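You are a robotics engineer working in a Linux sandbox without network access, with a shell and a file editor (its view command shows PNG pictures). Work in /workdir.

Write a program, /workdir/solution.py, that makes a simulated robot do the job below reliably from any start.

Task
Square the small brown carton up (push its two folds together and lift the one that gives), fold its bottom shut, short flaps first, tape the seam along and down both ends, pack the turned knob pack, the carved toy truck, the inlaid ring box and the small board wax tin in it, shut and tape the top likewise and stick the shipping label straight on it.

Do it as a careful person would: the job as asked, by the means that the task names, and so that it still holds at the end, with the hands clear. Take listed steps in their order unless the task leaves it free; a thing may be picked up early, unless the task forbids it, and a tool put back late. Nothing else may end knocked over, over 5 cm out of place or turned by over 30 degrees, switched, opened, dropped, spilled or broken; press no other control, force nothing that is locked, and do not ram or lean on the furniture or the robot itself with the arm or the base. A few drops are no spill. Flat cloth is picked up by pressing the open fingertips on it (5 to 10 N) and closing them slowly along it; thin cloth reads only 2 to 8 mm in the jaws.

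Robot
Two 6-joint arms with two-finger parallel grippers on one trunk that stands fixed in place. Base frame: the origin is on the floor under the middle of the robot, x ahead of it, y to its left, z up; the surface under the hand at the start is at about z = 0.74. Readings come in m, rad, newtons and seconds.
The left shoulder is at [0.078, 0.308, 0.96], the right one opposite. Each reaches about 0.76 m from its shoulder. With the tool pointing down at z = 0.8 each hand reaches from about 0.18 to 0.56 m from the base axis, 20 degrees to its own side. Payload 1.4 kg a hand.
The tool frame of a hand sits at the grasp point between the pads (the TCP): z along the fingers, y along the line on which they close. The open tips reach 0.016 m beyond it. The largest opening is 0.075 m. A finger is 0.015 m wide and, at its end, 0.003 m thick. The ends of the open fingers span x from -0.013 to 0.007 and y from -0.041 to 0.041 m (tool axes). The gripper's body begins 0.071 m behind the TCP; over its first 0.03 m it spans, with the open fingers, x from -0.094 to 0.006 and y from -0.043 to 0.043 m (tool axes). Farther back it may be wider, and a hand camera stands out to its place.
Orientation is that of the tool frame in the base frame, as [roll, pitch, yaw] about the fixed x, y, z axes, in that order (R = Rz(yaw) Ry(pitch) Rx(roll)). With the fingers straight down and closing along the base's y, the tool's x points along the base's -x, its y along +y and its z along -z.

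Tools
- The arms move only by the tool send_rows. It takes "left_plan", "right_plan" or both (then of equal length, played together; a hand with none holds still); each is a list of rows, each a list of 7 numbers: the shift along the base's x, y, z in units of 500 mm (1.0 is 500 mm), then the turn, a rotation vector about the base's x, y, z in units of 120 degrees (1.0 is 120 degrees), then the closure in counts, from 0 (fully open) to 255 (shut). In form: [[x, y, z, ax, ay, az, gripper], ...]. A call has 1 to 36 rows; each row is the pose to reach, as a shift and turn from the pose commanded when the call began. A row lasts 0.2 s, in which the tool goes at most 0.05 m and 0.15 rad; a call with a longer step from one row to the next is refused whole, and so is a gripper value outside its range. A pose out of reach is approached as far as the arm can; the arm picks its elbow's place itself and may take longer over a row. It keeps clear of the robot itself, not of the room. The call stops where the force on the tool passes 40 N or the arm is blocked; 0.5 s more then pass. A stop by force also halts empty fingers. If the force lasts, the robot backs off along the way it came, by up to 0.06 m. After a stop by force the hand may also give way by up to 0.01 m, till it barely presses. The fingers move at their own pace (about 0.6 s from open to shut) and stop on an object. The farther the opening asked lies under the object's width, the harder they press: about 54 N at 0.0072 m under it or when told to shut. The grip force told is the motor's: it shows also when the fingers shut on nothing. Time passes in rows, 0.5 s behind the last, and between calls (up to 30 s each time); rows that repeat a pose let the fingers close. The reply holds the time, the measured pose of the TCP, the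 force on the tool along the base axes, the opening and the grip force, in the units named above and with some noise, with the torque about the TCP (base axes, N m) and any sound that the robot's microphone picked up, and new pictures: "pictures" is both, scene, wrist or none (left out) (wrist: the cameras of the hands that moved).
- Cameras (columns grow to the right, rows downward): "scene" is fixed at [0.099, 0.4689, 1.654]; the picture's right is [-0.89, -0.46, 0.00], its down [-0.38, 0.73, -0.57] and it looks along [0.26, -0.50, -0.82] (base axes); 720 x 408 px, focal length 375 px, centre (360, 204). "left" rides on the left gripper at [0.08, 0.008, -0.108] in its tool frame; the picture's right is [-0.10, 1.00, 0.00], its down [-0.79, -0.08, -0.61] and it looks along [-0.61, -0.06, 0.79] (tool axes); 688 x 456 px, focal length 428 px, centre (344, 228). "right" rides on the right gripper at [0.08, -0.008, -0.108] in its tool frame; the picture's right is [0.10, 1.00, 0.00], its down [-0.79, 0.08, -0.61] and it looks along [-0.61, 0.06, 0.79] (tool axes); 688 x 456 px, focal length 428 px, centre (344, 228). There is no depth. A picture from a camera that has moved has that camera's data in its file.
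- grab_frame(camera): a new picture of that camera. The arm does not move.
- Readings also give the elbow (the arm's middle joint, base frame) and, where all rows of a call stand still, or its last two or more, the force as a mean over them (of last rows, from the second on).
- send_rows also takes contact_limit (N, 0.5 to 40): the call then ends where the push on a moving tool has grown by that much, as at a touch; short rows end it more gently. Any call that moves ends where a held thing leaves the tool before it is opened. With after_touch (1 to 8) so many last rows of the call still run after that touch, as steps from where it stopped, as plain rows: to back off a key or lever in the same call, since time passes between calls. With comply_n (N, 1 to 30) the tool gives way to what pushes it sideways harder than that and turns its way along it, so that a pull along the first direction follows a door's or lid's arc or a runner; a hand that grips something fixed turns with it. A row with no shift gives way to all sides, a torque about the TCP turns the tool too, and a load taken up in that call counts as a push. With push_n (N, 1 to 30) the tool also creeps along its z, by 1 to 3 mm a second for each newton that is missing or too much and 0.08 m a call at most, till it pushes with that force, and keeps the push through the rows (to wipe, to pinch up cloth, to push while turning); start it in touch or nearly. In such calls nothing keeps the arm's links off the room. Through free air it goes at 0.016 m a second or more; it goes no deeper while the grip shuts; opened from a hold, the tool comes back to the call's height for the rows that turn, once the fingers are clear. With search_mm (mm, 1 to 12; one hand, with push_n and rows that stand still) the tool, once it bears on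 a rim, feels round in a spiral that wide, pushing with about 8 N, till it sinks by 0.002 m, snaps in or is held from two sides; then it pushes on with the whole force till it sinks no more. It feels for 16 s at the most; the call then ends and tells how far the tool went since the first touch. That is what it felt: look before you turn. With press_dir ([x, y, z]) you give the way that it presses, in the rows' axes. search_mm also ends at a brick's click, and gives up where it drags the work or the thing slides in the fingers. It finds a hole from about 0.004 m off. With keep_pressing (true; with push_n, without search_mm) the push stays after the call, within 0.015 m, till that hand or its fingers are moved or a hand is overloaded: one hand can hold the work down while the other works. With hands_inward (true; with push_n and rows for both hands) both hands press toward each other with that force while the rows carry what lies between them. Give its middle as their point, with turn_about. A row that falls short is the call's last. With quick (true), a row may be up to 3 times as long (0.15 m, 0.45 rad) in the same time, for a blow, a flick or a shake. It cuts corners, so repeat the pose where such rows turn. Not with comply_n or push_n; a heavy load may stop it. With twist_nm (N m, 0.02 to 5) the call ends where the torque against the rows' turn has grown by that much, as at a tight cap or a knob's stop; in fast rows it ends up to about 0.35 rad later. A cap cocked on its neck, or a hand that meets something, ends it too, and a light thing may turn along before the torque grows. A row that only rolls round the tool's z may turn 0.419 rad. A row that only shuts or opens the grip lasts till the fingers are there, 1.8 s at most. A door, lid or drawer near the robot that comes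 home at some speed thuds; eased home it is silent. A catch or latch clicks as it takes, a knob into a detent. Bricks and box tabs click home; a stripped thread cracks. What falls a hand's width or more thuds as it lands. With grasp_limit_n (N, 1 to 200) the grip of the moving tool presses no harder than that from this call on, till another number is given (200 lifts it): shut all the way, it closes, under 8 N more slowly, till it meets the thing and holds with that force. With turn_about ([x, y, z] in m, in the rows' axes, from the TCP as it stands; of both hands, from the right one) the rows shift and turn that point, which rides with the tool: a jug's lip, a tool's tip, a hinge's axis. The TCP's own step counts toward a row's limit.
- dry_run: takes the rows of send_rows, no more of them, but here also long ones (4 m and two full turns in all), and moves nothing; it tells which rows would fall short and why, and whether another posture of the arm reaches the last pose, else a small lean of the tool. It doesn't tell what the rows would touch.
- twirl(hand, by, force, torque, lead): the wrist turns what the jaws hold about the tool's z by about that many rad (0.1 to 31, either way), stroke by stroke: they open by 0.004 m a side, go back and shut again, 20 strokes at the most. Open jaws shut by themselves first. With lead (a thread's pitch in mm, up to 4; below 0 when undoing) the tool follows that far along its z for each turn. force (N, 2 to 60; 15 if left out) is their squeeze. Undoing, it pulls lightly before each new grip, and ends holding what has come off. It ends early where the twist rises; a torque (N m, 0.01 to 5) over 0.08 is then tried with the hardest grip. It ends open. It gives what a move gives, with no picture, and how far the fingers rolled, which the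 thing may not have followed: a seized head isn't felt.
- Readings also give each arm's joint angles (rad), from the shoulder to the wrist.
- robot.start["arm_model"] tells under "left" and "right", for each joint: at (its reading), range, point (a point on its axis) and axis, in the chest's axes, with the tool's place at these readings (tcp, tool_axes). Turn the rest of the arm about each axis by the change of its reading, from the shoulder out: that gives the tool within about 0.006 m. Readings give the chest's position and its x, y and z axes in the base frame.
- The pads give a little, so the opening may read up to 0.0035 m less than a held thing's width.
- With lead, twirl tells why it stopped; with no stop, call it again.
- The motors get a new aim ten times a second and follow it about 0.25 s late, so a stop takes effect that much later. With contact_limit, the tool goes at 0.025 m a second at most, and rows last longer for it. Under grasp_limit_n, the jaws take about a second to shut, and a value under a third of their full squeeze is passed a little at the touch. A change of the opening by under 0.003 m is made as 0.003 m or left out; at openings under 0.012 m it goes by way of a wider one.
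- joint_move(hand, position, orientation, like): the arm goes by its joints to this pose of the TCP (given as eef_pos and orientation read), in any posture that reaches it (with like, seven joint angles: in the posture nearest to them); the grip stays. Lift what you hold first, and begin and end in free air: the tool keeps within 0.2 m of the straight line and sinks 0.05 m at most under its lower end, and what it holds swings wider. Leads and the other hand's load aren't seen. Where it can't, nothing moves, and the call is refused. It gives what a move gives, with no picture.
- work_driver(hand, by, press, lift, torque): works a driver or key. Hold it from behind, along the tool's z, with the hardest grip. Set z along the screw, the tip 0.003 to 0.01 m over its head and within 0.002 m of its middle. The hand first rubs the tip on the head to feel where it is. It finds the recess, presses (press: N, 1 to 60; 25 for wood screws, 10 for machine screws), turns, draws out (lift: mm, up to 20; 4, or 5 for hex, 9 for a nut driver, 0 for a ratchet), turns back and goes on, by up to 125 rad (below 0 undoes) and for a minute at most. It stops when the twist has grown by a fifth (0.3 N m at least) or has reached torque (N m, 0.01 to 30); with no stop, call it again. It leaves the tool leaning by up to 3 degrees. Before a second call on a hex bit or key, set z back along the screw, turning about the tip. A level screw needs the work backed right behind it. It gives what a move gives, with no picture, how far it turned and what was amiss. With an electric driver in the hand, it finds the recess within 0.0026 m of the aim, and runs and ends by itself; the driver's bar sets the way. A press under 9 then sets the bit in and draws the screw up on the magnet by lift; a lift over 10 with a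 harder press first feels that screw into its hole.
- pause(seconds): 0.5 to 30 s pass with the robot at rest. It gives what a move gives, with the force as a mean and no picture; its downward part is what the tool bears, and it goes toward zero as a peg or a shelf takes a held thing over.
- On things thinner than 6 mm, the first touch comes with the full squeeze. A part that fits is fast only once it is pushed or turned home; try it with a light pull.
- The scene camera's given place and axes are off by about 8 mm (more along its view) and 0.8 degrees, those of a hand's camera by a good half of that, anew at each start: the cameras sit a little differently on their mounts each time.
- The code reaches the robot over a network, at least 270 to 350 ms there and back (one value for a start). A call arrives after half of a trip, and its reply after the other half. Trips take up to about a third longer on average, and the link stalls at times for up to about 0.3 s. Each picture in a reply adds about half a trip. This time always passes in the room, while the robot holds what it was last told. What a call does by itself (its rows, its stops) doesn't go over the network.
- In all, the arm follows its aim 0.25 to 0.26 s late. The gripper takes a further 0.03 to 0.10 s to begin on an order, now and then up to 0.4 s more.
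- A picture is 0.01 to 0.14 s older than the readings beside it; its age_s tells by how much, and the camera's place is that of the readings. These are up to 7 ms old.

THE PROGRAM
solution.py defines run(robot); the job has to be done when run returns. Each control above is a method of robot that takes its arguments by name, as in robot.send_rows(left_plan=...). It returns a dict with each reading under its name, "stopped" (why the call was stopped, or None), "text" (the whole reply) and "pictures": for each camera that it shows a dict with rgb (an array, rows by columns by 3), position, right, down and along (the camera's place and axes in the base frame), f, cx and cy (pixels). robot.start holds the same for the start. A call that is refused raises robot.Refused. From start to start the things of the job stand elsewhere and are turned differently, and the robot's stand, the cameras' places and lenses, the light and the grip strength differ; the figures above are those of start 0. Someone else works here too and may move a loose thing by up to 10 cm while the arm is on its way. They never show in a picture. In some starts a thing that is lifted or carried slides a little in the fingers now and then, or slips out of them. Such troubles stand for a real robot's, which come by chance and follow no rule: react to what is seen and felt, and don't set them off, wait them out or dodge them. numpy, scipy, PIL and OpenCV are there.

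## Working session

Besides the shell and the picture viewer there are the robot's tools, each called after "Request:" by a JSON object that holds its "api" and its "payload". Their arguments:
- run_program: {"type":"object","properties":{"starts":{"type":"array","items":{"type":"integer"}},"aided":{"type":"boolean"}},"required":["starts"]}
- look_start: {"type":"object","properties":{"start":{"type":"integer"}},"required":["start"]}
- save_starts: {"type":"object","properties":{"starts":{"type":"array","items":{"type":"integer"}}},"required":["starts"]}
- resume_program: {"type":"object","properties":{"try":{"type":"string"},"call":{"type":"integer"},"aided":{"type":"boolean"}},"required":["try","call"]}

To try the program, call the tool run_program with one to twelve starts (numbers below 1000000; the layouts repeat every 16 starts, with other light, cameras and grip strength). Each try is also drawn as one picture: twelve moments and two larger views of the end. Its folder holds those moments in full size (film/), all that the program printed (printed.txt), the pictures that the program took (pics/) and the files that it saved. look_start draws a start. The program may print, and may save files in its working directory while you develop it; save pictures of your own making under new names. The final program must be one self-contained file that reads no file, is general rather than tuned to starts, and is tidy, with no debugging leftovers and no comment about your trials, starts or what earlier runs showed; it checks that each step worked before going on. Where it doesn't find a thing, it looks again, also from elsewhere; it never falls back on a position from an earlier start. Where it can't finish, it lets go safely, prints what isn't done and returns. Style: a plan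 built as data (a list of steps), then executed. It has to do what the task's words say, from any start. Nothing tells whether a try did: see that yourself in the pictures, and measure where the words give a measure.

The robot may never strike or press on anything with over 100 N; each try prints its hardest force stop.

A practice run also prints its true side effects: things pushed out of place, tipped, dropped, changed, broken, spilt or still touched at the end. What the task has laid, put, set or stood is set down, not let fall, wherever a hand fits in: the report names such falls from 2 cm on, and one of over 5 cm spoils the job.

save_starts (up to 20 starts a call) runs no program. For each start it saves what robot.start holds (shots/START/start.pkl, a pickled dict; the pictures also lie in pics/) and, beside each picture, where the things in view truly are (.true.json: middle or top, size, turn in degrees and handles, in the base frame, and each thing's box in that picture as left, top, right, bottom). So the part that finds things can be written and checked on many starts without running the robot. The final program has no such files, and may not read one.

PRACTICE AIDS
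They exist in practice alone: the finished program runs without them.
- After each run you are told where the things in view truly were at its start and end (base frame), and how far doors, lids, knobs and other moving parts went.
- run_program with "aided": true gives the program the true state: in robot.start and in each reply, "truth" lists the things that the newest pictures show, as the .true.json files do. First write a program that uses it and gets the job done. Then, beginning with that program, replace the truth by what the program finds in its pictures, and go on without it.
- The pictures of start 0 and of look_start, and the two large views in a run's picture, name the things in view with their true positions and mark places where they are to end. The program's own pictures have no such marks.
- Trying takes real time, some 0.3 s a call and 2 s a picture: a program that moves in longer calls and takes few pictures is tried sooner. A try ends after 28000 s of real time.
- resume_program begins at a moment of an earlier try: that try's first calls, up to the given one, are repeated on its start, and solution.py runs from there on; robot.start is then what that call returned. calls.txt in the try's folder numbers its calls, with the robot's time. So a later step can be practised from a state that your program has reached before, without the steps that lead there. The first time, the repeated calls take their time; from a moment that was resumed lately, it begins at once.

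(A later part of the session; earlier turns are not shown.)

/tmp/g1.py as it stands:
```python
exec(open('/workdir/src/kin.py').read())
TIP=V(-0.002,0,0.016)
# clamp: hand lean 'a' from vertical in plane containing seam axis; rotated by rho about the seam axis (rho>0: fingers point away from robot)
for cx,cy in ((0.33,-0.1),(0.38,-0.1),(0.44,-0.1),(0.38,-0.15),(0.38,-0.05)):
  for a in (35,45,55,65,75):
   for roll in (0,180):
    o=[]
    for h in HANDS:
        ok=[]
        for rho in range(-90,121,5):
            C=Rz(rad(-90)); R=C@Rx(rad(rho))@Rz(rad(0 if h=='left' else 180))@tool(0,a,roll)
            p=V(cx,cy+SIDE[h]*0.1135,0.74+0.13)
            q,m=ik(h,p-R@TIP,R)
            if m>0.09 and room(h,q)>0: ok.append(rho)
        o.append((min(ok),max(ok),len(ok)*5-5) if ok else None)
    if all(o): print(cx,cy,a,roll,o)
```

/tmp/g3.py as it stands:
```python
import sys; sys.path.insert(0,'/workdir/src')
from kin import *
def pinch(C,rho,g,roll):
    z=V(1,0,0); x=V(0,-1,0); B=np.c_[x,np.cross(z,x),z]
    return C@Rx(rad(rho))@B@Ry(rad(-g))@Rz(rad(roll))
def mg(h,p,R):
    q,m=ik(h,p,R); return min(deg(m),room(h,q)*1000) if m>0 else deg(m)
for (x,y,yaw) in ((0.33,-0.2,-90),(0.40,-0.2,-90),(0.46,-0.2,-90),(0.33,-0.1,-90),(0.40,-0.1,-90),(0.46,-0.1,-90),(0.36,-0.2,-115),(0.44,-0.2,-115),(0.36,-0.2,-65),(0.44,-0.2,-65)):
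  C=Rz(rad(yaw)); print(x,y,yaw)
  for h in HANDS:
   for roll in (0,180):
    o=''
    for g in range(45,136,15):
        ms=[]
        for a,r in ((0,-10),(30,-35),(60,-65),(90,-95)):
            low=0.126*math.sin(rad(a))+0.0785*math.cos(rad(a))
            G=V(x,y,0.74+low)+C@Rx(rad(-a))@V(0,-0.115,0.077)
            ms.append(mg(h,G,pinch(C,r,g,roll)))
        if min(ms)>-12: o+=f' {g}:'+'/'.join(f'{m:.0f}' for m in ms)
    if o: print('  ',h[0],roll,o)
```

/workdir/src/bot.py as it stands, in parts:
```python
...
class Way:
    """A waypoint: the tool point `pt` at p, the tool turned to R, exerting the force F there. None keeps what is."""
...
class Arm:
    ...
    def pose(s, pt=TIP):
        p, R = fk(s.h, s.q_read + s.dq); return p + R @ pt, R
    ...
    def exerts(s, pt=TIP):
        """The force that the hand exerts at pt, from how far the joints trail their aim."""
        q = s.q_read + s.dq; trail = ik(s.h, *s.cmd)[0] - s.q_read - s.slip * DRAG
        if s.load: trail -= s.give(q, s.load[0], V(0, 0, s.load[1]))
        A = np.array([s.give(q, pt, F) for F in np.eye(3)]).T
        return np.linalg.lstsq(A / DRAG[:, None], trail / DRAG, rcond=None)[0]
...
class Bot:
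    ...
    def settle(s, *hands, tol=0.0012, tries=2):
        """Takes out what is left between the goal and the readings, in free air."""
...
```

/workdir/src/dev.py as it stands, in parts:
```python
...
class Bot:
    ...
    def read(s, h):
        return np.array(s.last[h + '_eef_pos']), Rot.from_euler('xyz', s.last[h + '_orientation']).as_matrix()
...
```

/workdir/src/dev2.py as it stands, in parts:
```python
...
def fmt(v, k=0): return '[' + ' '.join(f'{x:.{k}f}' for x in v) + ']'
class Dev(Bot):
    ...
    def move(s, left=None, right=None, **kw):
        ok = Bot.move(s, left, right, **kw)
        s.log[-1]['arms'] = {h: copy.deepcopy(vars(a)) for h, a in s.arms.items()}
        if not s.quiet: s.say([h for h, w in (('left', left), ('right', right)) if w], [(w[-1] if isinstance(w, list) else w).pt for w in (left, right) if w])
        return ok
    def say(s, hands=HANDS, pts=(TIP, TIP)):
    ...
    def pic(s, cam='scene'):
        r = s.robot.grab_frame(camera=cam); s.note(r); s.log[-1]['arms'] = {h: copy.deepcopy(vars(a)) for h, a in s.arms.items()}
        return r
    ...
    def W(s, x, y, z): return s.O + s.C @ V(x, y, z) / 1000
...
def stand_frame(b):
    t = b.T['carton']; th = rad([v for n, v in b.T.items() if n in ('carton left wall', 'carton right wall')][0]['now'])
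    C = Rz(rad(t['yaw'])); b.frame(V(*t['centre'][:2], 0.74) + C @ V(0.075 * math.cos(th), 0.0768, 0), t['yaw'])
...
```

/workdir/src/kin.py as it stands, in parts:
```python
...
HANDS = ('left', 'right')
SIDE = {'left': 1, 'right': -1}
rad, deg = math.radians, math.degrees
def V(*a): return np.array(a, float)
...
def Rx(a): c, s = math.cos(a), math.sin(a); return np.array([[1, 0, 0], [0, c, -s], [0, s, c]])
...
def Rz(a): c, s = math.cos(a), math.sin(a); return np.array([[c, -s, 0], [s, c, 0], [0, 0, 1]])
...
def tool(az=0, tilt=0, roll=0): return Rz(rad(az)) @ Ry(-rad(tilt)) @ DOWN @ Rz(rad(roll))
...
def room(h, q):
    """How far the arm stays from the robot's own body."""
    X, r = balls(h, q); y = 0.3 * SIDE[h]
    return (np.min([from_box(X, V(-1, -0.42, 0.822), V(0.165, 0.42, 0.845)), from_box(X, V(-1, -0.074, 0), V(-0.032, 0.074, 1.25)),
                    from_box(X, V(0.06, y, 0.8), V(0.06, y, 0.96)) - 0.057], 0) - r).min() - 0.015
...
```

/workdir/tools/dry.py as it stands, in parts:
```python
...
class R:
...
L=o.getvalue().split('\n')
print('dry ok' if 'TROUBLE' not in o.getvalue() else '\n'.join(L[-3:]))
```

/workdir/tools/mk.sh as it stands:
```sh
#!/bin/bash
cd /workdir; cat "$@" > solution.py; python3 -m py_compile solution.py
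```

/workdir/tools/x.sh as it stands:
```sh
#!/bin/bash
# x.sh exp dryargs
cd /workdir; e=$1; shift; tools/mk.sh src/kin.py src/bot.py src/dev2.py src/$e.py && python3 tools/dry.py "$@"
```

View /workdir/pics/a.png

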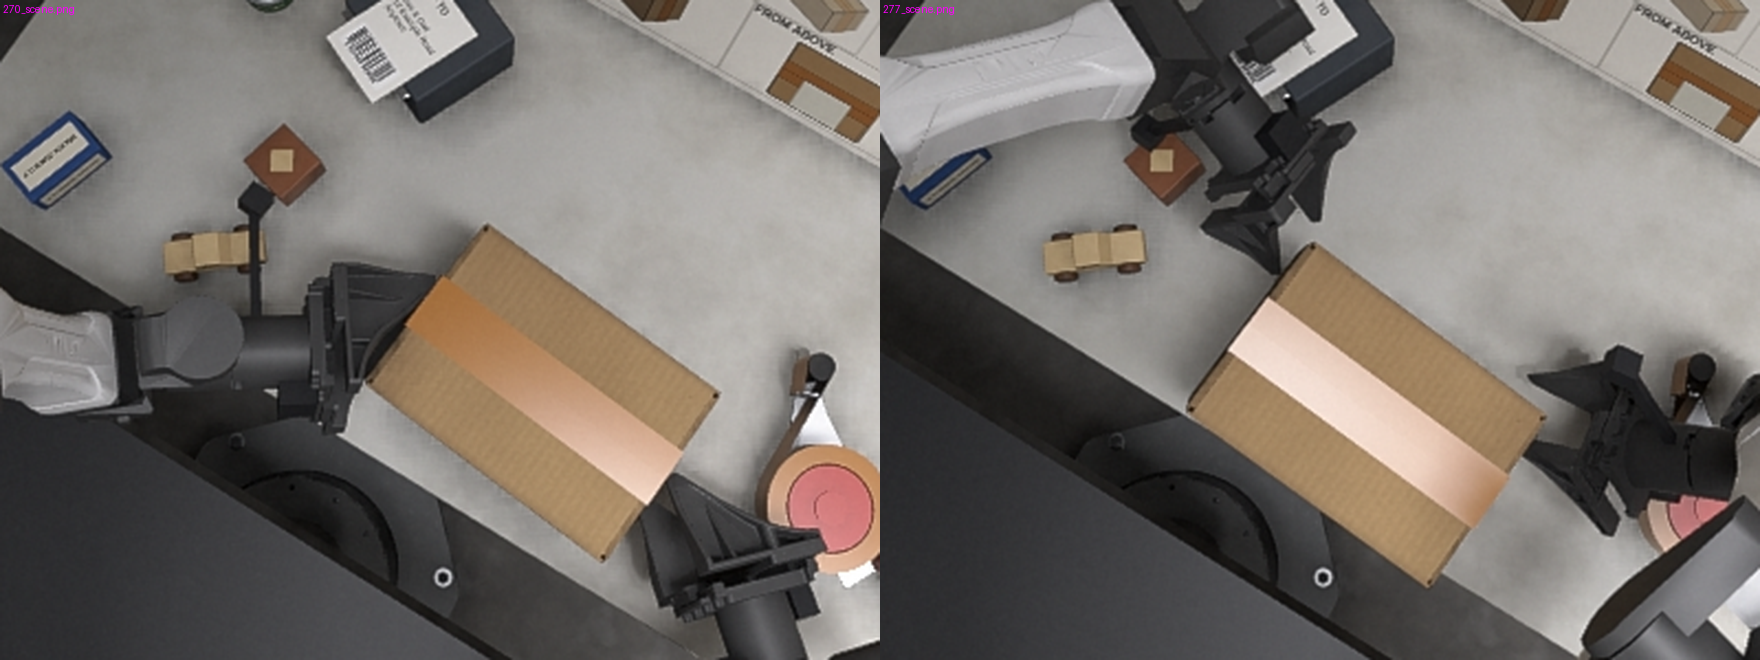

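```bash
cd /workdir; cat > src/e21.py <<'E'
def make(robot): return Dev(robot, 9, ('044_start9', 203))
def main(b):
    stand_frame(b); W, F = b.W, b.F; b.mute = ('carton left bottom flap', 'carton right bottom flap', 'carton left wall', 'carton right wall', 'carton back bottom flap', 'carton front bottom flap')
    yaw0 = b.T['carton']['yaw']; c0 = W(0, -22, 0)
    def at(h, c, yaw, z, rho, out=0, f=0, **k):
        C = Rz(rad(yaw)); R = C @ Rx(rad(rho)) @ Rz(rad(0 if h == 'left' else 180)) @ (tool(0, 62, 0) if h == 'left' else tool(0, 50, 180))
        return Way(V(*c[:2], 0.74 + z / 1000) - C[:, 0] * SIDE[h] * (0.1135 + 0.003 + out / 1000), R, 255, F=C[:, 0] * SIDE[h] * f, **k)
    both = lambda *a, **k: {h: at(h, *a, **k) for h in HANDS}
    b.move(**both(c0, yaw0, 140, 40, 35, joints=True), hold=1)
    b.move(**both(c0, yaw0, 95, 40, 20), hold=1); b.settle(*HANDS)
    b.move(**both(c0, yaw0, 95, 40, 0, 2), step=0.01, hold=1)
    b.move(**both(c0, yaw0, 95, 40, 0, 12), step=0.01, hold=3); b.pic()
    c1 = V(0.39, -0.13)
    mid = lambda k: c0[:2] + (c1 - c0[:2]) * k
    for k, z, r in ((0.1, 105, 35), (0.3, 118, 28), (0.6, 130, 20), (1, 142, 10), (1, 152, 0)):
        b.move(**both(mid(k), yaw0, z, r, 0, 12), step=0.008, turn=0.08, hold=2)
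    b.pic()
    for f in (9, 7):
        b.move(**both(c1, yaw0, 152, 0, 0, f), hold=3)
E
tools/x.sh e21 044_start9 203
```

```text
dry ok
```

Request:
{"api": "resume_program", "payload": {"try": "044_start9", "call": 203, "aided": true}}

```text
start 9: the program ran to its end; ended at 465 s after 15 calls; force stops 0; side effects: gp carton right is still touched; gp carton left is still touched; picture: runs/045_start9/film.png
truly, at the start (base frame, m): small brown carton middle [0.464, -0.133, 0.742], turned -95.0 degrees; turned knob pack middle [0.32, 0.332, 0.758], turned -18.0 degrees; small brown carton inside top [0.419, -0.129, 0.818], turned -95.0 degrees; carved toy truck middle [0.323, 0.158, 0.759], turned -51.0 degrees; inlaid ring box middle [0.426, 0.146, 0.759], turned -104.0 degrees; small board wax tin middle [0.573, 0.263, 0.755], turned -50.0 degrees; shipping label middle [0.575, 0.106, 0.815], turned -115.0 degrees; small brown carton left bottom flap middle [0.382, -0.091, 0.748], turned to 0.0 degrees (shut 90.0, open 0.0); small brown carton front bottom flap middle [0.375, -0.125, 0.742], turned to 0.0 degrees (shut 90.0, open 0.0); small brown carton left wall middle [0.467, -0.098, 0.748], turned to 2.0 degrees (shut 90.0, open 0.0); small brown carton back bottom flap middle [0.362, -0.274, 0.751], turned to 0.0 degrees (shut 90.0, open 0.0); small brown carton left top flap middle [0.552, -0.106, 0.748], turned to 0.0 degrees (shut 90.0, open 0.0); small brown carton back wall middle [0.45, -0.283, 0.751], turned to 178.0 degrees (shut 90.0, open 0.0); small brown carton front top flap middle [0.552, -0.141, 0.742], turned to 0.0 degrees (shut 90.0, open 0.0); label feeder middle [0.599, 0.095, 0.777], turned -115.0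 degrees; small brown carton back top flap middle [0.538, -0.291, 0.751], turned to 0.0 degrees (shut 90.0, open 0.0)
truly, at the end (base frame, m): small brown carton middle [0.286, -0.125, 0.866], turned -94.0 degrees; turned knob pack middle [0.32, 0.332, 0.758], turned -18.0 degrees; small brown carton inside top [0.362, -0.13, 0.911], turned -94.0 degrees; carved toy truck middle [0.323, 0.158, 0.759], turned -51.0 degrees; inlaid ring box middle [0.426, 0.146, 0.759], turned -104.0 degrees; small board wax tin middle [0.573, 0.263, 0.755], turned -50.0 degrees; shipping label middle [0.575, 0.106, 0.815], turned -115.0 degrees; small brown carton right wall middle [0.356, -0.242, 0.866], turned to 89.8 degrees (shut 90.0, open 0.0); small brown carton left wall middle [0.369, -0.018, 0.866], turned to 89.8 degrees (shut 90.0, open 0.0); small brown carton right bottom flap middle [0.358, -0.203, 0.913], turned to 89.7 degrees (shut 90.0, open 0.0); small brown carton left bottom flap middle [0.367, -0.056, 0.913], turned to 89.7 degrees (shut 90.0, open 0.0); small brown carton left top flap middle [0.369, -0.019, 0.782], turned to 1.0 degrees (shut 90.0, open 0.0); small brown carton right top flap middle [0.355, -0.242, 0.782], turned to 0.0 degrees (shut 90.0, open 0.0); small brown carton back bottom flap middle [0.401, -0.132, 0.917], turned to 89.7 degrees (shut 90.0, open 0.0); small brown carton back wall middle [0.439, -0.135, 0.866], turned to 90.2 degrees (shut 90.0, open 0.0); small brown carton front bottom flap middle [0.324, -0.127, 0.917], turned to 89.9 degrees (shut 90.0, open 0.0)
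truly, parts that move: small brown carton left bottom flap turns from 90 (shut) to 0 (open) degrees: 0 at the start, 0 to 89.7 on the way, 89.7 at the end; small brown carton front bottom flap turns from 90 (shut) to 0 (open) degrees: 0 at the start, 0 to 90 on the way, 89.9 at the end; small brown carton left wall turns from 90 (shut) to 0 (open) degrees: 2 at the start, 2 to 89.8 on the way, 89.8 at the end; small brown carton back bottom flap turns from 90 (shut) to 0 (open) degrees: 0 at the start, 0 to 89.8 on the way, 89.7 at the end; small brown carton left top flap turns from 90 (shut) to 0 (open) degrees: 0 at the start, 0 to 1 on the way, 1 at the end; small brown carton back wall turns from 90 (shut) to 0 (open) degrees: 178 at the start, 90.2 to 178 on the way, 90.2 at the end; small brown carton front top flap turns from 90 (shut) to 0 (open) degrees: 0 at the start, 0 to 1.1 on the way, 1 at the end; small brown carton back top flap turns from 90 (shut) to 0 (open) degrees: 0 at the start, 0 to 0 on the way, 0 at the end
#204 l [-148 -25 145] F[-4 -3 3] r [153 -25 140] F[-3 3 -2] ft=1 lt=1 c[278 -154 866] -95 t90
#205 l [-134 -26 101] F[-3 -2 3] r [137 -25 94] F[-2 3 -1] ft=1 lt=1 c[278 -154 866] -95 t90
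#206 l [-134 -23 94] F[-3 -3 3] r [136 -22 94] F[-1 1 -1] ft=1 lt=1 c[278 -154 866] -95 t90
#207 l [-136 -22 95] F[-3 -3 2] ft=1 lt=1 c[278 -154 866] -95 t90
#208 l [-117 -24 98] F[1 -1 1] r [119 -22 96] F[-5 3 -2] ft=1 lt=1 c[279 -154 866] -96 t90
#209 l [-115 -23 97] F[8 -3 4] r [117 -23 96] F[-13 1 -1] ft=1 lt=1 c[279 -153 866] -96 t90
#211 l [-119 -22 100] F[6 -5 7] r [113 -15 108] F[-12 -0 -1] ft=1 lt=1 c[281 -150 871] -95 t90
#212 l [-126 -15 109] F[6 -4 7] r [106 -2 123] F[-12 -0 -1] ft=1 lt=1 c[285 -146 873] -93 t90
#213 l [-136 -3 120] F[7 -2 6] r [95 16 136] F[-11 -1 -1] ft=1 lt=1 c[289 -139 874] -92 t90
#214 l [-148 25 141] F[9 -1 5] r [83 38 144] F[-12 -1 -1] ft=1 lt=1 c[287 -126 867] -93 t90
#215 l [-148 26 153] F[9 -1 4] r [84 37 153] F[-12 -1 -0] ft=1 lt=1 c[286 -126 866] -93 t90
#217 l [-149 27 152] F[7 -1 3] r [84 37 153] F[-9 -1 -0] ft=1 lt=1 c[286 -126 866] -93 t90
#218 l [-150 27 153] F[6 -0 3] r [84 35 151] F[-8 0 -0] ft=1 lt=1 c[286 -125 866] -94 t90
```

```bash
cd /workdir; cat > src/e22.py <<'E'
def make(robot): return Dev(robot, 9, ('044_start9', 203))
def main(b):
    b.mute = tuple(b.T) + ('carton left top flap', 'carton right top flap', 'carton front top flap', 'carton back top flap', 'carton left wall', 'carton right wall'); b.quiet = True
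    def at(h, z, out=0, f=0, g=255, **k):
        C = b.C; R = C @ Rx(rad(10)) @ Rz(rad(0 if h == 'left' else 180)) @ (tool(0, 62, 0) if h == 'left' else tool(0, 50, 180))
        return Way(b.W(-SIDE[h] * (116.5 + out), 0, z), R, g, F=C[:, 0] * SIDE[h] * f, **k)
    both = lambda *a, **k: {h: at(h, *a, **k) for h in HANDS}
    def rep():
        print(f"  t={b.last['time_s']:.1f}", *[f"{h[0]} {b.arms[h].pose()[0][2]*1000-740:.0f} F{fmt(b.C.T @ b.arms[h].exerts())} {fmt(b.last[h+'_wrist_force'])}" for h in HANDS], *[fmt((V(*b.T[n]['centre']) - V(0,0,.866)) * 1000) for n in ('carton left wall', 'carton right wall') if n in b.T])
    stand_frame(b)
    b.move(**both(140, 35, joints=True), hold=1)
    for g, f in ((255, 12), (255, 19), (50, 12), (50, 19)):
        stand_frame(b); print('grip', g, 'f', f)
        b.move(**both(130, 15, 0, g), hold=2); b.settle(*HANDS)
        b.move(**both(130, 0, 2, g), step=0.01, hold=1)
        b.move(**both(130, 0, f, g), step=0.01, hold=3); rep()
        b.move(**both(160, 0, f, g), step=0.015); rep()
        for k in range(3): b.move(left=Way(F=b.C[:, 0] * f)); rep()
        b.move(**both(130, 0, f, g), step=0.015); rep()
        b.move(**both(130, 15, 0, g))
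E
tools/x.sh e22 044_start9 203
```

```text
dry ok
```

Request:
{"api": "resume_program", "payload": {"try": "044_start9", "call": 203, "aided": true}}

```text
start 9: the program ran to its end; ended at 501 s after 45 calls; force stops 0; side effects: none; picture: runs/046_start9/film.png
truly, at the start (base frame, m): small brown carton middle [0.464, -0.133, 0.742], turned -95.0 degrees; turned knob pack middle [0.32, 0.332, 0.758], turned -18.0 degrees; small brown carton inside top [0.419, -0.129, 0.818], turned -95.0 degrees; carved toy truck middle [0.323, 0.158, 0.759], turned -51.0 degrees; inlaid ring box middle [0.426, 0.146, 0.759], turned -104.0 degrees; small board wax tin middle [0.573, 0.263, 0.755], turned -50.0 degrees; shipping label middle [0.575, 0.106, 0.815], turned -115.0 degrees; small brown carton left bottom flap middle [0.382, -0.091, 0.748], turned to 0.0 degrees (shut 90.0, open 0.0); small brown carton front bottom flap middle [0.375, -0.125, 0.742], turned to 0.0 degrees (shut 90.0, open 0.0); small brown carton left wall middle [0.467, -0.098, 0.748], turned to 2.0 degrees (shut 90.0, open 0.0); small brown carton back bottom flap middle [0.362, -0.274, 0.751], turned to 0.0 degrees (shut 90.0, open 0.0); small brown carton left top flap middle [0.552, -0.106, 0.748], turned to 0.0 degrees (shut 90.0, open 0.0); small brown carton back wall middle [0.45, -0.283, 0.751], turned to 178.0 degrees (shut 90.0, open 0.0); small brown carton front top flap middle [0.552, -0.141, 0.742], turned to 0.0 degrees (shut 90.0, open 0.0); label feeder middle [0.599, 0.095, 0.777], turned -115.0 degrees; small brown carton back top flap middle [0.538, -0.291, 0.751], turned to 0.0 degrees (shut 90.0, open 0.0)
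truly, at the end (base frame, m): small brown carton middle [0.284, -0.157, 0.866], turned -92.0 degrees; turned knob pack middle [0.32, 0.332, 0.758], turned -18.0 degrees; small brown carton inside top [0.36, -0.16, 0.911], turned -92.0 degrees; carved toy truck middle [0.323, 0.158, 0.759], turned -51.0 degrees; inlaid ring box middle [0.426, 0.146, 0.759], turned -104.0 degrees; small board wax tin middle [0.573, 0.263, 0.755], turned -50.0 degrees; shipping label middle [0.575, 0.106, 0.815], turned -115.0 degrees; small brown carton left wall middle [0.365, -0.048, 0.866], turned to 89.8 degrees (shut 90.0, open 0.0); small brown carton right wall middle [0.357, -0.272, 0.866], turned to 89.8 degrees (shut 90.0, open 0.0); small brown carton right bottom flap middle [0.358, -0.234, 0.913], turned to 89.7 degrees (shut 90.0, open 0.0); small brown carton left bottom flap middle [0.363, -0.086, 0.913], turned to 89.7 degrees (shut 90.0, open 0.0); small brown carton left top flap middle [0.365, -0.049, 0.782], turned to 1.0 degrees (shut 90.0, open 0.0); small brown carton right top flap middle [0.356, -0.272, 0.782], turned to 0.0 degrees (shut 90.0, open 0.0); small brown carton front bottom flap middle [0.322, -0.159, 0.917], turned to 89.7 degrees (shut 90.0, open 0.0); small brown carton back bottom flap middle [0.399, -0.162, 0.917], turned to 89.5 degrees (shut 90.0, open 0.0); small brown carton back wall middle [0.437, -0.163, 0.866], turned to 90.2 degrees (shut 90.0, open 0.0)
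truly, parts that move: small brown carton left bottom flap turns from 90 (shut) to 0 (open) degrees: 0 at the start, 0 to 89.7 on the way, 89.7 at the end; small brown carton front bottom flap turns from 90 (shut) to 0 (open) degrees: 0 at the start, 0 to 90 on the way, 89.7 at the end; small brown carton left wall turns from 90 (shut) to 0 (open) degrees: 2 at the start, 2 to 89.8 on the way, 89.8 at the end; small brown carton back bottom flap turns from 90 (shut) to 0 (open) degrees: 0 at the start, 0 to 89.8 on the way, 89.5 at the end; small brown carton left top flap turns from 90 (shut) to 0 (open) degrees: 0 at the start, 0 to 1 on the way, 1 at the end; small brown carton back wall turns from 90 (shut) to 0 (open) degrees: 178 at the start, 90.2 to 178 on the way, 90.2 at the end; small brown carton front top flap turns from 90 (shut) to 0 (open) degrees: 0 at the start, 0 to 1.1 on the way, 1 at the end; small brown carton back top flap turns from 90 (shut) to 0 (open) degrees: 0 at the start, 0 to 0 on the way, 0 at the end
grip 255 f 12
  t=451.4 l 132 F[9 -2 3] [-1 16 0] r 130 F[-13 -0 -0] [-1 -15 -1] [365 -51 0] [344 -274 0]
  t=452.6 l 160 F[10 -1 4] [1 14 -2] r 159 F[-12 -1 0] [-2 -14 -2] [365 -51 0] [346 -274 0]
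  t=453.6 l 160 F[9 -1 4] [1 13 -2] r 159 F[-12 -1 0] [-2 -14 -1] [365 -51 0] [346 -274 0]
  t=454.6 l 160 F[10 -1 4] [1 13 -2] r 159 F[-12 -1 0] [-1 -13 -1] [365 -51 0] [346 -274 0]
  t=455.7 l 160 F[10 -1 4] [2 14 -1] r 159 F[-12 -1 0] [-1 -14 -2] [365 -51 0] [346 -274 0]
  t=456.9 l 130 F[9 -1 4] [2 14 1] r 129 F[-12 -1 1] [-2 -14 1] [364 -51 0] [347 -274 0]
grip 255 f 19
  t=465.2 l 134 F[15 -2 3] [-0 22 -0] r 129 F[-19 -1 0] [-3 -22 0] [365 -52 0] [347 -275 0]
  t=466.4 l 156 F[15 -1 5] [0 20 -3] r 159 F[-16 -2 2] [-1 -19 -0] [364 -50 0] [356 -274 3]
  t=467.4 l 156 F[15 -1 5] [1 20 -2] r 159 F[-16 -2 2] [-0 -20 -0] [364 -50 0] [356 -274 3]
  t=468.5 l 156 F[16 -1 4] [2 21 -2] r 159 F[-16 -2 2] [-1 -20 -0] [364 -50 0] [356 -274 3]
  t=469.5 l 156 F[16 -1 4] [1 21 -2] r 159 F[-16 -2 2] [-1 -20 -1] [364 -50 0] [356 -274 3]
  t=470.7 l 129 F[17 0 5] [3 20 1] r 128 F[-16 -2 2] [-2 -20 2] [364 -50 0] [358 -273 1]
grip 50 f 12
  t=479.2 l 132 F[9 -1 3] [-1 15 -0] r 129 F[-12 -1 0] [-0 -15 -0] [364 -51 0] [355 -274 0]
  t=480.5 l 160 F[10 -0 3] [-1 13 -3] r 159 F[-11 -1 1] [-1 -13 -1] [364 -49 0] [355 -273 0]
  t=481.5 l 160 F[10 -0 3] [1 14 -1] r 159 F[-11 -2 1] [-1 -13 -0] [364 -49 0] [355 -273 0]
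  t=482.6 l 160 F[10 -0 3] [-0 14 -2] r 159 F[-11 -2 1] [-1 -14 -1] [364 -49 0] [355 -273 0]
  t=483.6 l 160 F[11 -0 3] [0 15 -1] r 159 F[-11 -1 1] [-1 -13 -1] [364 -49 0] [355 -273 0]
  t=484.8 l 131 F[10 -0 4] [2 14 1] r 128 F[-11 -1 1] [-2 -14 2] [364 -49 0] [356 -273 0]
grip 50 f 19
  t=493.4 l 134 F[16 -1 3] [-0 22 -0] r 128 F[-19 -1 1] [-1 -23 -1] [365 -51 0] [356 -274 0]
  t=494.6 l 159 F[16 -1 4] [1 20 -2] r 158 F[-17 -2 2] [-1 -19 -1] [365 -50 0] [356 -273 1]
  t=495.8 l 160 F[16 -1 4] [1 22 -2] r 158 F[-17 -2 2] [-1 -20 -1] [365 -50 0] [356 -273 1]
  t=496.8 l 159 F[16 -1 4] [2 21 -2] r 158 F[-17 -2 2] [-2 -20 -2] [365 -50 0] [356 -273 1]
  t=497.8 l 160 F[16 -1 4] [2 20 -2] r 158 F[-17 -2 2] [-1 -21 -1] [365 -50 0] [356 -273 1]
  t=499.0 l 132 F[17 -0 5] [0 21 3] r 126 F[-17 -2 2] [-2 -20 1] [365 -49 0] [357 -272 0]
```

```bash
cd /workdir; sed -e 's/for a in (35,45,55,65,75)/for a in (30,40,50)/; s/for roll in (0,180)/for roll in (90,-90)/; s/tool(0,a,roll)/tool(0,a,roll*SIDE[h])/; s/,(0.38,-0.05))/)/' /tmp/g1.py > /tmp/g3.py; python3 /tmp/g3.py
```

```text
0.33 -0.1 30 -90 [(-40, 75, 105), (-30, 55, 85)]
0.33 -0.1 40 -90 [(-50, 75, 125), (-30, 60, 90)]
0.33 -0.1 50 -90 [(-60, 70, 130), (-30, 65, 95)]
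0.38 -0.1 30 -90 [(-30, 75, 105), (-20, 65, 85)]
0.38 -0.1 40 -90 [(-35, 75, 110), (-20, 75, 95)]
0.38 -0.1 50 -90 [(-45, 75, 120), (-20, 75, 95)]
0.44 -0.1 30 -90 [(-15, 80, 95), (-10, 75, 85)]
0.44 -0.1 40 -90 [(-25, 80, 105), (-15, 80, 95)]
0.44 -0.1 50 -90 [(-30, 80, 110), (-10, 80, 90)]
0.38 -0.15 30 -90 [(-25, 80, 105), (-20, 70, 90)]
0.38 -0.15 40 -90 [(-40, 80, 120), (-15, 80, 95)]
0.38 -0.15 50 -90 [(-50, 75, 125), (-15, 80, 95)]
```

```bash
cd /workdir; cat > src/e23.py <<'E'
def make(robot): return Dev(robot, 9, ('044_start9', 203))
def main(b):
    stand_frame(b); W, F = b.W, b.F; b.mute = ('carton left bottom flap', 'carton right bottom flap', 'carton left wall', 'carton right wall', 'carton back bottom flap', 'carton front bottom flap')
    yaw0 = b.T['carton']['yaw']; c0 = W(0, 0, 0)
    def at(h, c, yaw, z, rho, out=0, f=0, **k):
        C = Rz(rad(yaw)); R = C @ Rx(rad(rho)) @ Rz(rad(0 if h == 'left' else 180)) @ tool(0, 40, -90 * SIDE[h])
        pt = V(-0.002, 0.0375, 0.016); pt[1] *= -np.sign(R[:, 1] @ C[:, 0] * SIDE[h])
        return Way(V(*c[:2], 0.74 + z / 1000) - C[:, 0] * SIDE[h] * (0.1135 + out / 1000), R, 0, F=C[:, 0] * SIDE[h] * f, pt=pt, **k)
    both = lambda *a, **k: {h: at(h, *a, **k) for h in HANDS}
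    b.move(**both(c0, yaw0, 175, 10, 35, joints=True), hold=1)
    b.move(**both(c0, yaw0, 145, 10, 15), hold=1); b.settle(*HANDS)
    b.move(**both(c0, yaw0, 145, 10, 0, 2), step=0.01, hold=1)
    b.move(**both(c0, yaw0, 145, 10, 0, 8), step=0.01, hold=3); b.pic()
    b.move(**both(c0, yaw0, 175, 10, 0, 8), step=0.015, hold=1)
    b.move(**both(c0, yaw0, 175, 10, 0, 8), hold=5)
    b.move(**both(c0, yaw0, 175, 10, 0, 4), hold=5)
    b.move(**both(c0, yaw0, 145, 10, 0, 8), step=0.015, hold=1)
    b.move(**both(c0, yaw0, 145, 10, 0, 15), step=0.015, hold=1)
    b.move(**both(c0, yaw0, 175, 10, 0, 15), step=0.015, hold=1)
E
tools/x.sh e23 044_start9 203
```

```text
dry ok
```

Request:
{"api": "resume_program", "payload": {"try": "044_start9", "call": 203, "aided": true}}

```text
start 9: the program ran to its end; ended at 462 s after 13 calls; force stops 0; side effects: gp carton right is still touched; gp carton left is still touched; picture: runs/047_start9/film.png
truly, at the start (base frame, m): small brown carton middle [0.464, -0.133, 0.742], turned -95.0 degrees; turned knob pack middle [0.32, 0.332, 0.758], turned -18.0 degrees; small brown carton inside top [0.419, -0.129, 0.818], turned -95.0 degrees; carved toy truck middle [0.323, 0.158, 0.759], turned -51.0 degrees; inlaid ring box middle [0.426, 0.146, 0.759], turned -104.0 degrees; small board wax tin middle [0.573, 0.263, 0.755], turned -50.0 degrees; shipping label middle [0.575, 0.106, 0.815], turned -115.0 degrees; small brown carton left bottom flap middle [0.382, -0.091, 0.748], turned to 0.0 degrees (shut 90.0, open 0.0); small brown carton front bottom flap middle [0.375, -0.125, 0.742], turned to 0.0 degrees (shut 90.0, open 0.0); small brown carton left wall middle [0.467, -0.098, 0.748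], turned to 2.0 degrees (shut 90.0, open 0.0); small brown carton back bottom flap middle [0.362, -0.274, 0.751], turned to 0.0 degrees (shut 90.0, open 0.0); small brown carton left top flap middle [0.552, -0.106, 0.748], turned to 0.0 degrees (shut 90.0, open 0.0); small brown carton back wall middle [0.45, -0.283, 0.751], turned to 178.0 degrees (shut 90.0, open 0.0); small brown carton front top flap middle [0.552, -0.141, 0.742], turned to 0.0 degrees (shut 90.0, open 0.0); label feeder middle [0.599, 0.095, 0.777], turned -115.0 degrees; small brown carton back top flap middle [0.538, -0.291, 0.751], turned to 0.0 degrees (shut 90.0, open 0.0)
truly, at the end (base frame, m): small brown carton middle [0.272, -0.156, 0.89], turned -93.0 degrees; turned knob pack middle [0.32, 0.332, 0.758], turned -18.0 degrees; small brown carton inside top [0.349, -0.158, 0.934], turned -93.0 degrees; carved toy truck middle [0.323, 0.158, 0.759], turned -51.0 degrees; small board wax tin middle [0.573, 0.263, 0.755], turned -50.0 degrees; shipping label middle [0.575, 0.106, 0.815], turned -115.0 degrees; small brown carton left bottom flap middle [0.353, -0.085, 0.933], turned to 89.7 degrees (shut 90.0, open 0.0); small brown carton right bottom flap middle [0.345, -0.232, 0.94], turned to 89.7 degrees (shut 90.0, open 0.0); small brown carton right wall middle [0.342, -0.272, 0.895], turned to 89.8 degrees (shut 90.0, open 0.0); small brown carton left wall middle [0.355, -0.049, 0.884], turned to 89.8 degrees (shut 90.0, open 0.0); small brown carton front bottom flap middle [0.31, -0.156, 0.94], turned to 89.9 degrees (shut 90.0, open 0.0); small brown carton back bottom flap middle [0.387, -0.161, 0.94], turned to 89.7 degrees (shut 90.0, open 0.0); small brown carton back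 wall middle [0.425, -0.165, 0.889], turned to 90.2 degrees (shut 90.0, open 0.0); small brown carton right top flap middle [0.341, -0.276, 0.81], turned to 0.0 degrees (shut 90.0, open 0.0); small brown carton left top flap middle [0.354, -0.054, 0.799], turned to 1.0 degrees (shut 90.0, open 0.0); small brown carton front top flap middle [0.271, -0.16, 0.801], turned to 1.2 degrees (shut 90.0, open 0.0)
truly, parts that move: small brown carton left bottom flap turns from 90 (shut) to 0 (open) degrees: 0 at the start, 0 to 89.7 on the way, 89.7 at the end; small brown carton front bottom flap turns from 90 (shut) to 0 (open) degrees: 0 at the start, 0 to 90 on the way, 89.9 at the end; small brown carton left wall turns from 90 (shut) to 0 (open) degrees: 2 at the start, 2 to 89.8 on the way, 89.8 at the end; small brown carton back bottom flap turns from 90 (shut) to 0 (open) degrees: 0 at the start, 0 to 89.8 on the way, 89.7 at the end; small brown carton left top flap turns from 90 (shut) to 0 (open) degrees: 0 at the start, 0 to 1 on the way, 1 at the end; small brown carton back wall turns from 90 (shut) to 0 (open) degrees: 178 at the start, 90.2 to 178 on the way, 90.2 at the end; small brown carton front top flap turns from 90 (shut) to 0 (open) degrees: 0 at the start, 0 to 1.2 on the way, 1.2 at the end; small brown carton back top flap turns from 90 (shut) to 0 (open) degrees: 0 at the start, 0 to 0 on the way, 0 at the end
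#204 l [-145 -3 182] F[1 1 0] r [150 0 175] F[-0 0 -0] ft=1 lt=1 c[278 -154 866] -95 t90
#205 l [-126 -4 152] F[1 1 1] r [130 -1 143] F[-0 -0 0] ft=1 lt=1 c[278 -154 866] -95 t90
#206 l [-97 -7 167] F[-1 0 2] r [99 -5 168] F[-0 -0 -0] ft=1 lt=1 c[278 -154 866] -95 t90
#207 l [-102 -4 167] F[-0 0 2] ft=1 lt=1 c[278 -154 866] -95 t90
#208 l [-112 1 153] F[4 1 -0] r [116 -0 147] F[-3 0 -2] ft=1 lt=1 c[279 -158 866] -95 t90
#209 l [-110 1 154] F[10 1 0] r [114 -1 147] F[-9 0 -2] ft=1 lt=1 c[279 -158 866] -95 t90
#211 l [-113 -6 174] F[8 1 2] r [111 -5 174] F[-8 1 0] ft=1 lt=1 c[273 -156 891] -94 t91
#212 l [-113 -6 174] F[8 1 2] r [111 -4 174] F[-8 1 0] ft=1 lt=1 c[273 -156 891] -94 t91
#213 l [-115 -6 175] F[5 1 2] r [112 -2 175] F[-4 0 -0] ft=1 lt=1 c[274 -157 892] -94 t91
#214 l [-113 -6 155] F[10 1 0] r [112 -2 146] F[-8 1 -1] ft=1 lt=1 c[275 -156 867] -93 t90
#215 l [-110 -5 156] F[16 1 1] r [110 -3 147] F[-15 1 -1] ft=1 lt=1 c[275 -156 867] -94 t90
#216 l [-112 -9 173] F[15 1 3] r [108 -6 176] F[-14 1 0] ft=1 lt=1 c[272 -156 890] -93 t91
```

```bash
cd /workdir; cat > src/e24.py <<'E'
def make(robot): return Dev(robot, 9, ('044_start9', 203))
def main(b):
    stand_frame(b); W, F = b.W, b.F; b.mute = ('carton left bottom flap', 'carton right bottom flap', 'carton left wall', 'carton right wall', 'carton back bottom flap', 'carton front bottom flap')
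    yaw0 = b.T['carton']['yaw']; c0 = W(0, -48, 0)
    def at(h, c, yaw, z, rho, out=0, f=0, back=0, **k):
        C = Rz(rad(yaw)); R = C @ Rx(rad(rho)) @ Rz(rad(0 if h == 'left' else 180)) @ tool(0, 45, -90 * SIDE[h])
        pt = V(-0.002, 0.0375, 0.016); pt[1] *= -np.sign(R[:, 1] @ C[:, 0] * SIDE[h])
        return Way(V(*c[:2], 0.74 + z / 1000) - C[:, 0] * SIDE[h] * (0.1135 + out / 1000) - R[:, 2] * back / 1000, R, 0, F=C[:, 0] * SIDE[h] * f, pt=pt, **k)
    both = lambda *a, **k: {h: at(h, *a, **k) for h in HANDS}
    b.move(**both(c0, yaw0, 190, 30, 70, joints=True), hold=1)
    b.move(**both(c0, yaw0, 120, 66, 70), hold=1)
    b.move(**both(c0, yaw0, 120, 66, 15), hold=1)
    b.move(**both(c0, yaw0, 120, 66, 0, 2), step=0.01, hold=1)
    b.move(**both(c0, yaw0, 120, 66, 0, 7), step=0.01, hold=2); b.pic()
    c1 = V(0.405, -0.12)
    for t in (15, 30, 45, 60, 75, 90):
        k = t / 90; z = 126 * math.sin(rad(t)) + 120 * math.cos(rad(t)) + 12 * math.sin(rad(2 * t))
        b.move(**both(c0[:2] + (c1 - c0[:2]) * k, yaw0 + (-90 - yaw0) * k, z, 66 - t * 0.9, 0, 7), step=0.012, turn=0.08)
    b.pic()
    b.move(**both(c1, -90, 125, -15, 0, 0), hold=1)
    b.move(**both(c1, -90, 130, -15, 15, 0), hold=1)
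    b.move(**both(c1, -90, 220, 10, 50, 0), hold=1)
E
tools/x.sh e24 044_start9 203
```

```text
#206 l [-124 -50 120] F[5 4 -1] r [129 -50 116] F[3 -6 5] lt=1 c[278 -154 866] -95 t90
TROUBLE the right arm cannot reach [ 0.297 -0.27   0.86 ] [-0.53 -0.54  3.1  -0.18  0.41 -0.45]
```

```bash
cd /workdir; sed -i 's/120, 66,/120, 50,/g; s/66 - t \* 0.9/50 - t * 0.72/' src/e24.py; tools/x.sh e24 044_start9 203
```

```text
dry ok
```

Request:
{"api": "resume_program", "payload": {"try": "044_start9", "call": 203, "aided": true}}

```text
start 9: the program ran to its end; ended at 467 s after 16 calls; force stops 0; side effects: none; picture: runs/048_start9/film.png
truly, at the start (base frame, m): small brown carton middle [0.464, -0.133, 0.742], turned -95.0 degrees; turned knob pack middle [0.32, 0.332, 0.758], turned -18.0 degrees; small brown carton inside top [0.419, -0.129, 0.818], turned -95.0 degrees; carved toy truck middle [0.323, 0.158, 0.759], turned -51.0 degrees; inlaid ring box middle [0.426, 0.146, 0.759], turned -104.0 degrees; small board wax tin middle [0.573, 0.263, 0.755], turned -50.0 degrees; shipping label middle [0.575, 0.106, 0.815], turned -115.0 degrees; small brown carton left bottom flap middle [0.382, -0.091, 0.748], turned to 0.0 degrees (shut 90.0, open 0.0); small brown carton front bottom flap middle [0.375, -0.125, 0.742], turned to 0.0 degrees (shut 90.0, open 0.0); small brown carton left wall middle [0.467, -0.098, 0.748], turned to 2.0 degrees (shut 90.0, open 0.0); small brown carton back bottom flap middle [0.362, -0.274, 0.751], turned to 0.0 degrees (shut 90.0, open 0.0); small brown carton left top flap middle [0.552, -0.106, 0.748], turned to 0.0 degrees (shut 90.0, open 0.0); small brown carton back wall middle [0.45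, -0.283, 0.751], turned to 178.0 degrees (shut 90.0, open 0.0); small brown carton front top flap middle [0.552, -0.141, 0.742], turned to 0.0 degrees (shut 90.0, open 0.0); label feeder middle [0.599, 0.095, 0.777], turned -115.0 degrees; small brown carton back top flap middle [0.538, -0.291, 0.751], turned to 0.0 degrees (shut 90.0, open 0.0)
truly, at the end (base frame, m): small brown carton middle [0.367, -0.122, 0.866], turned -91.0 degrees; turned knob pack middle [0.32, 0.332, 0.758], turned -18.0 degrees; small brown carton inside top [0.444, -0.124, 0.911], turned -91.0 degrees; carved toy truck middle [0.323, 0.158, 0.759], turned -51.0 degrees; inlaid ring box middle [0.426, 0.146, 0.759], turned -104.0 degrees; shipping label middle [0.575, 0.106, 0.815], turned -115.0 degrees; small brown carton left bottom flap middle [0.446, -0.051, 0.913], turned to 89.7 degrees (shut 90.0, open 0.0); small brown carton right bottom flap middle [0.443, -0.198, 0.913], turned to 89.7 degrees (shut 90.0, open 0.0); small brown carton left wall middle [0.447, -0.012, 0.866], turned to 89.8 degrees (shut 90.0, open 0.0); small brown carton right wall middle [0.442, -0.236, 0.866], turned to 89.8 degrees (shut 90.0, open 0.0); small brown carton front bottom flap middle [0.405, -0.123, 0.917], turned to 89.9 degrees (shut 90.0, open 0.0); small brown carton back bottom flap middle [0.483, -0.125, 0.917], turned to 89.7 degrees (shut 90.0, open 0.0); small brown carton left top flap middle [0.447, -0.013, 0.782], turned to 1.4 degrees (shut 90.0, open 0.0); small brown carton right top flap middle [0.442, -0.237, 0.782], turned to -1.0 degrees (shut 90.0, open 0.0); small brown carton back wall middle [0.521, -0.126, 0.866], turned to 90.2 degrees (shut 90.0, open 0.0); small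 brown carton front top flap middle [0.368, -0.122, 0.778], turned to 0.5 degrees (shut 90.0, open 0.0)
truly, parts that move: small brown carton left bottom flap turns from 90 (shut) to 0 (open) degrees: 0 at the start, 0 to 89.7 on the way, 89.7 at the end; small brown carton front bottom flap turns from 90 (shut) to 0 (open) degrees: 0 at the start, 0 to 90 on the way, 89.9 at the end; small brown carton left wall turns from 90 (shut) to 0 (open) degrees: 2 at the start, 2 to 89.8 on the way, 89.8 at the end; small brown carton back bottom flap turns from 90 (shut) to 0 (open) degrees: 0 at the start, 0 to 89.8 on the way, 89.7 at the end; small brown carton left top flap turns from 90 (shut) to 0 (open) degrees: 0 at the start, 0 to 1.8 on the way, 1.4 at the end; small brown carton back wall turns from 90 (shut) to 0 (open) degrees: 178 at the start, 90.2 to 178 on the way, 90.2 at the end; small brown carton front top flap turns from 90 (shut) to 0 (open) degrees: 0 at the start, 0 to 1.1 on the way, 0.5 at the end; small brown carton back top flap turns from 90 (shut) to 0 (open) degrees: 0 at the start, 0 to 0 on the way, 0 at the end
#204 l [-181 -52 196] F[1 1 1] r [185 -49 190] F[-1 1 -1] ft=1 lt=1 c[278 -154 866] -95 t90
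  NOTE None ["right hand out of reach, approached as far as the arm can: row 7 (row 7: the arm would meet the robot's body; short by 0.005 m and 0.017 rad)"]
#205 l [-181 -51 125] F[0 0 0] r [184 -50 122] F[0 0 0] ft=1 lt=1 c[278 -154 866] -95 t90
  NOTE None ["right hand out of reach, approached as far as the arm can: row 3 (row 3: the arm would meet the robot's body; short by 0.012 m and 0.0 rad)"]
#206 l [-151 -53 116] F[0 0 0] r [164 -50 120] F[0 0 0] ft=1 lt=1 c[278 -154 866] -95 t90
  NOTE None ["right hand out of reach, approached as far as the arm can: row 1 (row 1: the arm would meet the robot's body; short by 0.01 m and 0.0 rad)"]
#207 l [-140 -52 118] F[0 0 0] r [162 -50 120] F[0 0 0] ft=1 lt=1 c[278 -154 866] -95 t90
  NOTE None ["right hand out of reach, approached as far as the arm can: row 1 (row 1: the arm would meet the robot's body; short by 0.016 m and 0.017 rad)"]
#208 l [-127 -50 125] F[0 0 0] r [162 -50 120] F[0 0 0] ft=1 lt=1 c[278 -154 866] -95 t90
#210 l [-120 -34 150] F[5 -1 3] r [105 -29 153] F[-4 -4 4] ft=1 lt=1 c[295 -152 875] -93 t92
#211 l [-128 -19 174] F[6 -1 2] r [98 -15 173] F[-5 -1 3] ft=1 lt=1 c[308 -145 906] -93 t105
#212 l [-136 -3 183] F[6 -1 2] r [90 4 184] F[-6 -2 2] ft=1 lt=1 c[326 -139 922] -92 t116
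#213 l [-143 12 179] F[7 -0 2] r [82 23 183] F[-7 -1 -1] ft=1 lt=1 c[344 -134 922] -91 t119
#214 l [-146 21 175] F[8 1 -2] r [79 33 172] F[-10 0 -5] ft=1 lt=2 c[352 -131 921] -92 t120
#215 l [-157 37 131] F[7 1 1] r [68 53 134] F[-7 -1 -1] lt=2 c[368 -122 866] -91 t90
#217 l [-159 38 130] F[1 0 1] r [70 54 133] F[-1 0 -1] lt=1 c[368 -122 866] -91 t90
#218 l [-166 34 131] F[-2 0 1] r [78 55 133] F[1 1 1] ft=0 lt=1 c[367 -122 866] -91 t90
#219 l [-205 34 217] F[-2 -1 1] r [114 61 219] F[1 -1 1] ft=0 lt=1 c[367 -122 866] -91 t90
```

```bash
cd /workdir; python3 - <<'E'
import re
s=open('src/dev2.py').read()
s=s.replace("""        ok = Bot.move(s, left, right, **kw)
""","""        ok = Bot.move(s, left, right, **kw)
        for h, a in s.arms.items():
            if room(h, a.q) < 0.0: print('  TIGHT', h, f'{room(h, a.q):.3f}')
""")
open('src/dev2.py','w').write(s)
s=open('tools/dry.py').read()
s=s.replace("print('dry ok' if","print(*[L[i]+' '+L[i+1][:5] for i in range(len(L)) if 'TIGHT' in L[i]],sep='\\n')\nprint('dry ok' if")
open('tools/dry.py','w').write(s)
E
tools/x.sh e24 044_start9 203; sed -i "s/('044_start9', 203)/('048_start9', 219)/; s/c1 = V(0.405, -0.12)/c1 = V(0.41, -0.12)/" src/e24.py; tools/x.sh e24 048_start9 219
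```

```text
  TIGHT left -0.000   TIG
  TIGHT right -0.009 #205 
  TIGHT left -0.003   TIG
  TIGHT right -0.009 #206 
  TIGHT left -0.004   TIG
  TIGHT right -0.009 #207 
  TIGHT left -0.004   TIG
  TIGHT right -0.009 #208 
dry ok

dry ok
```

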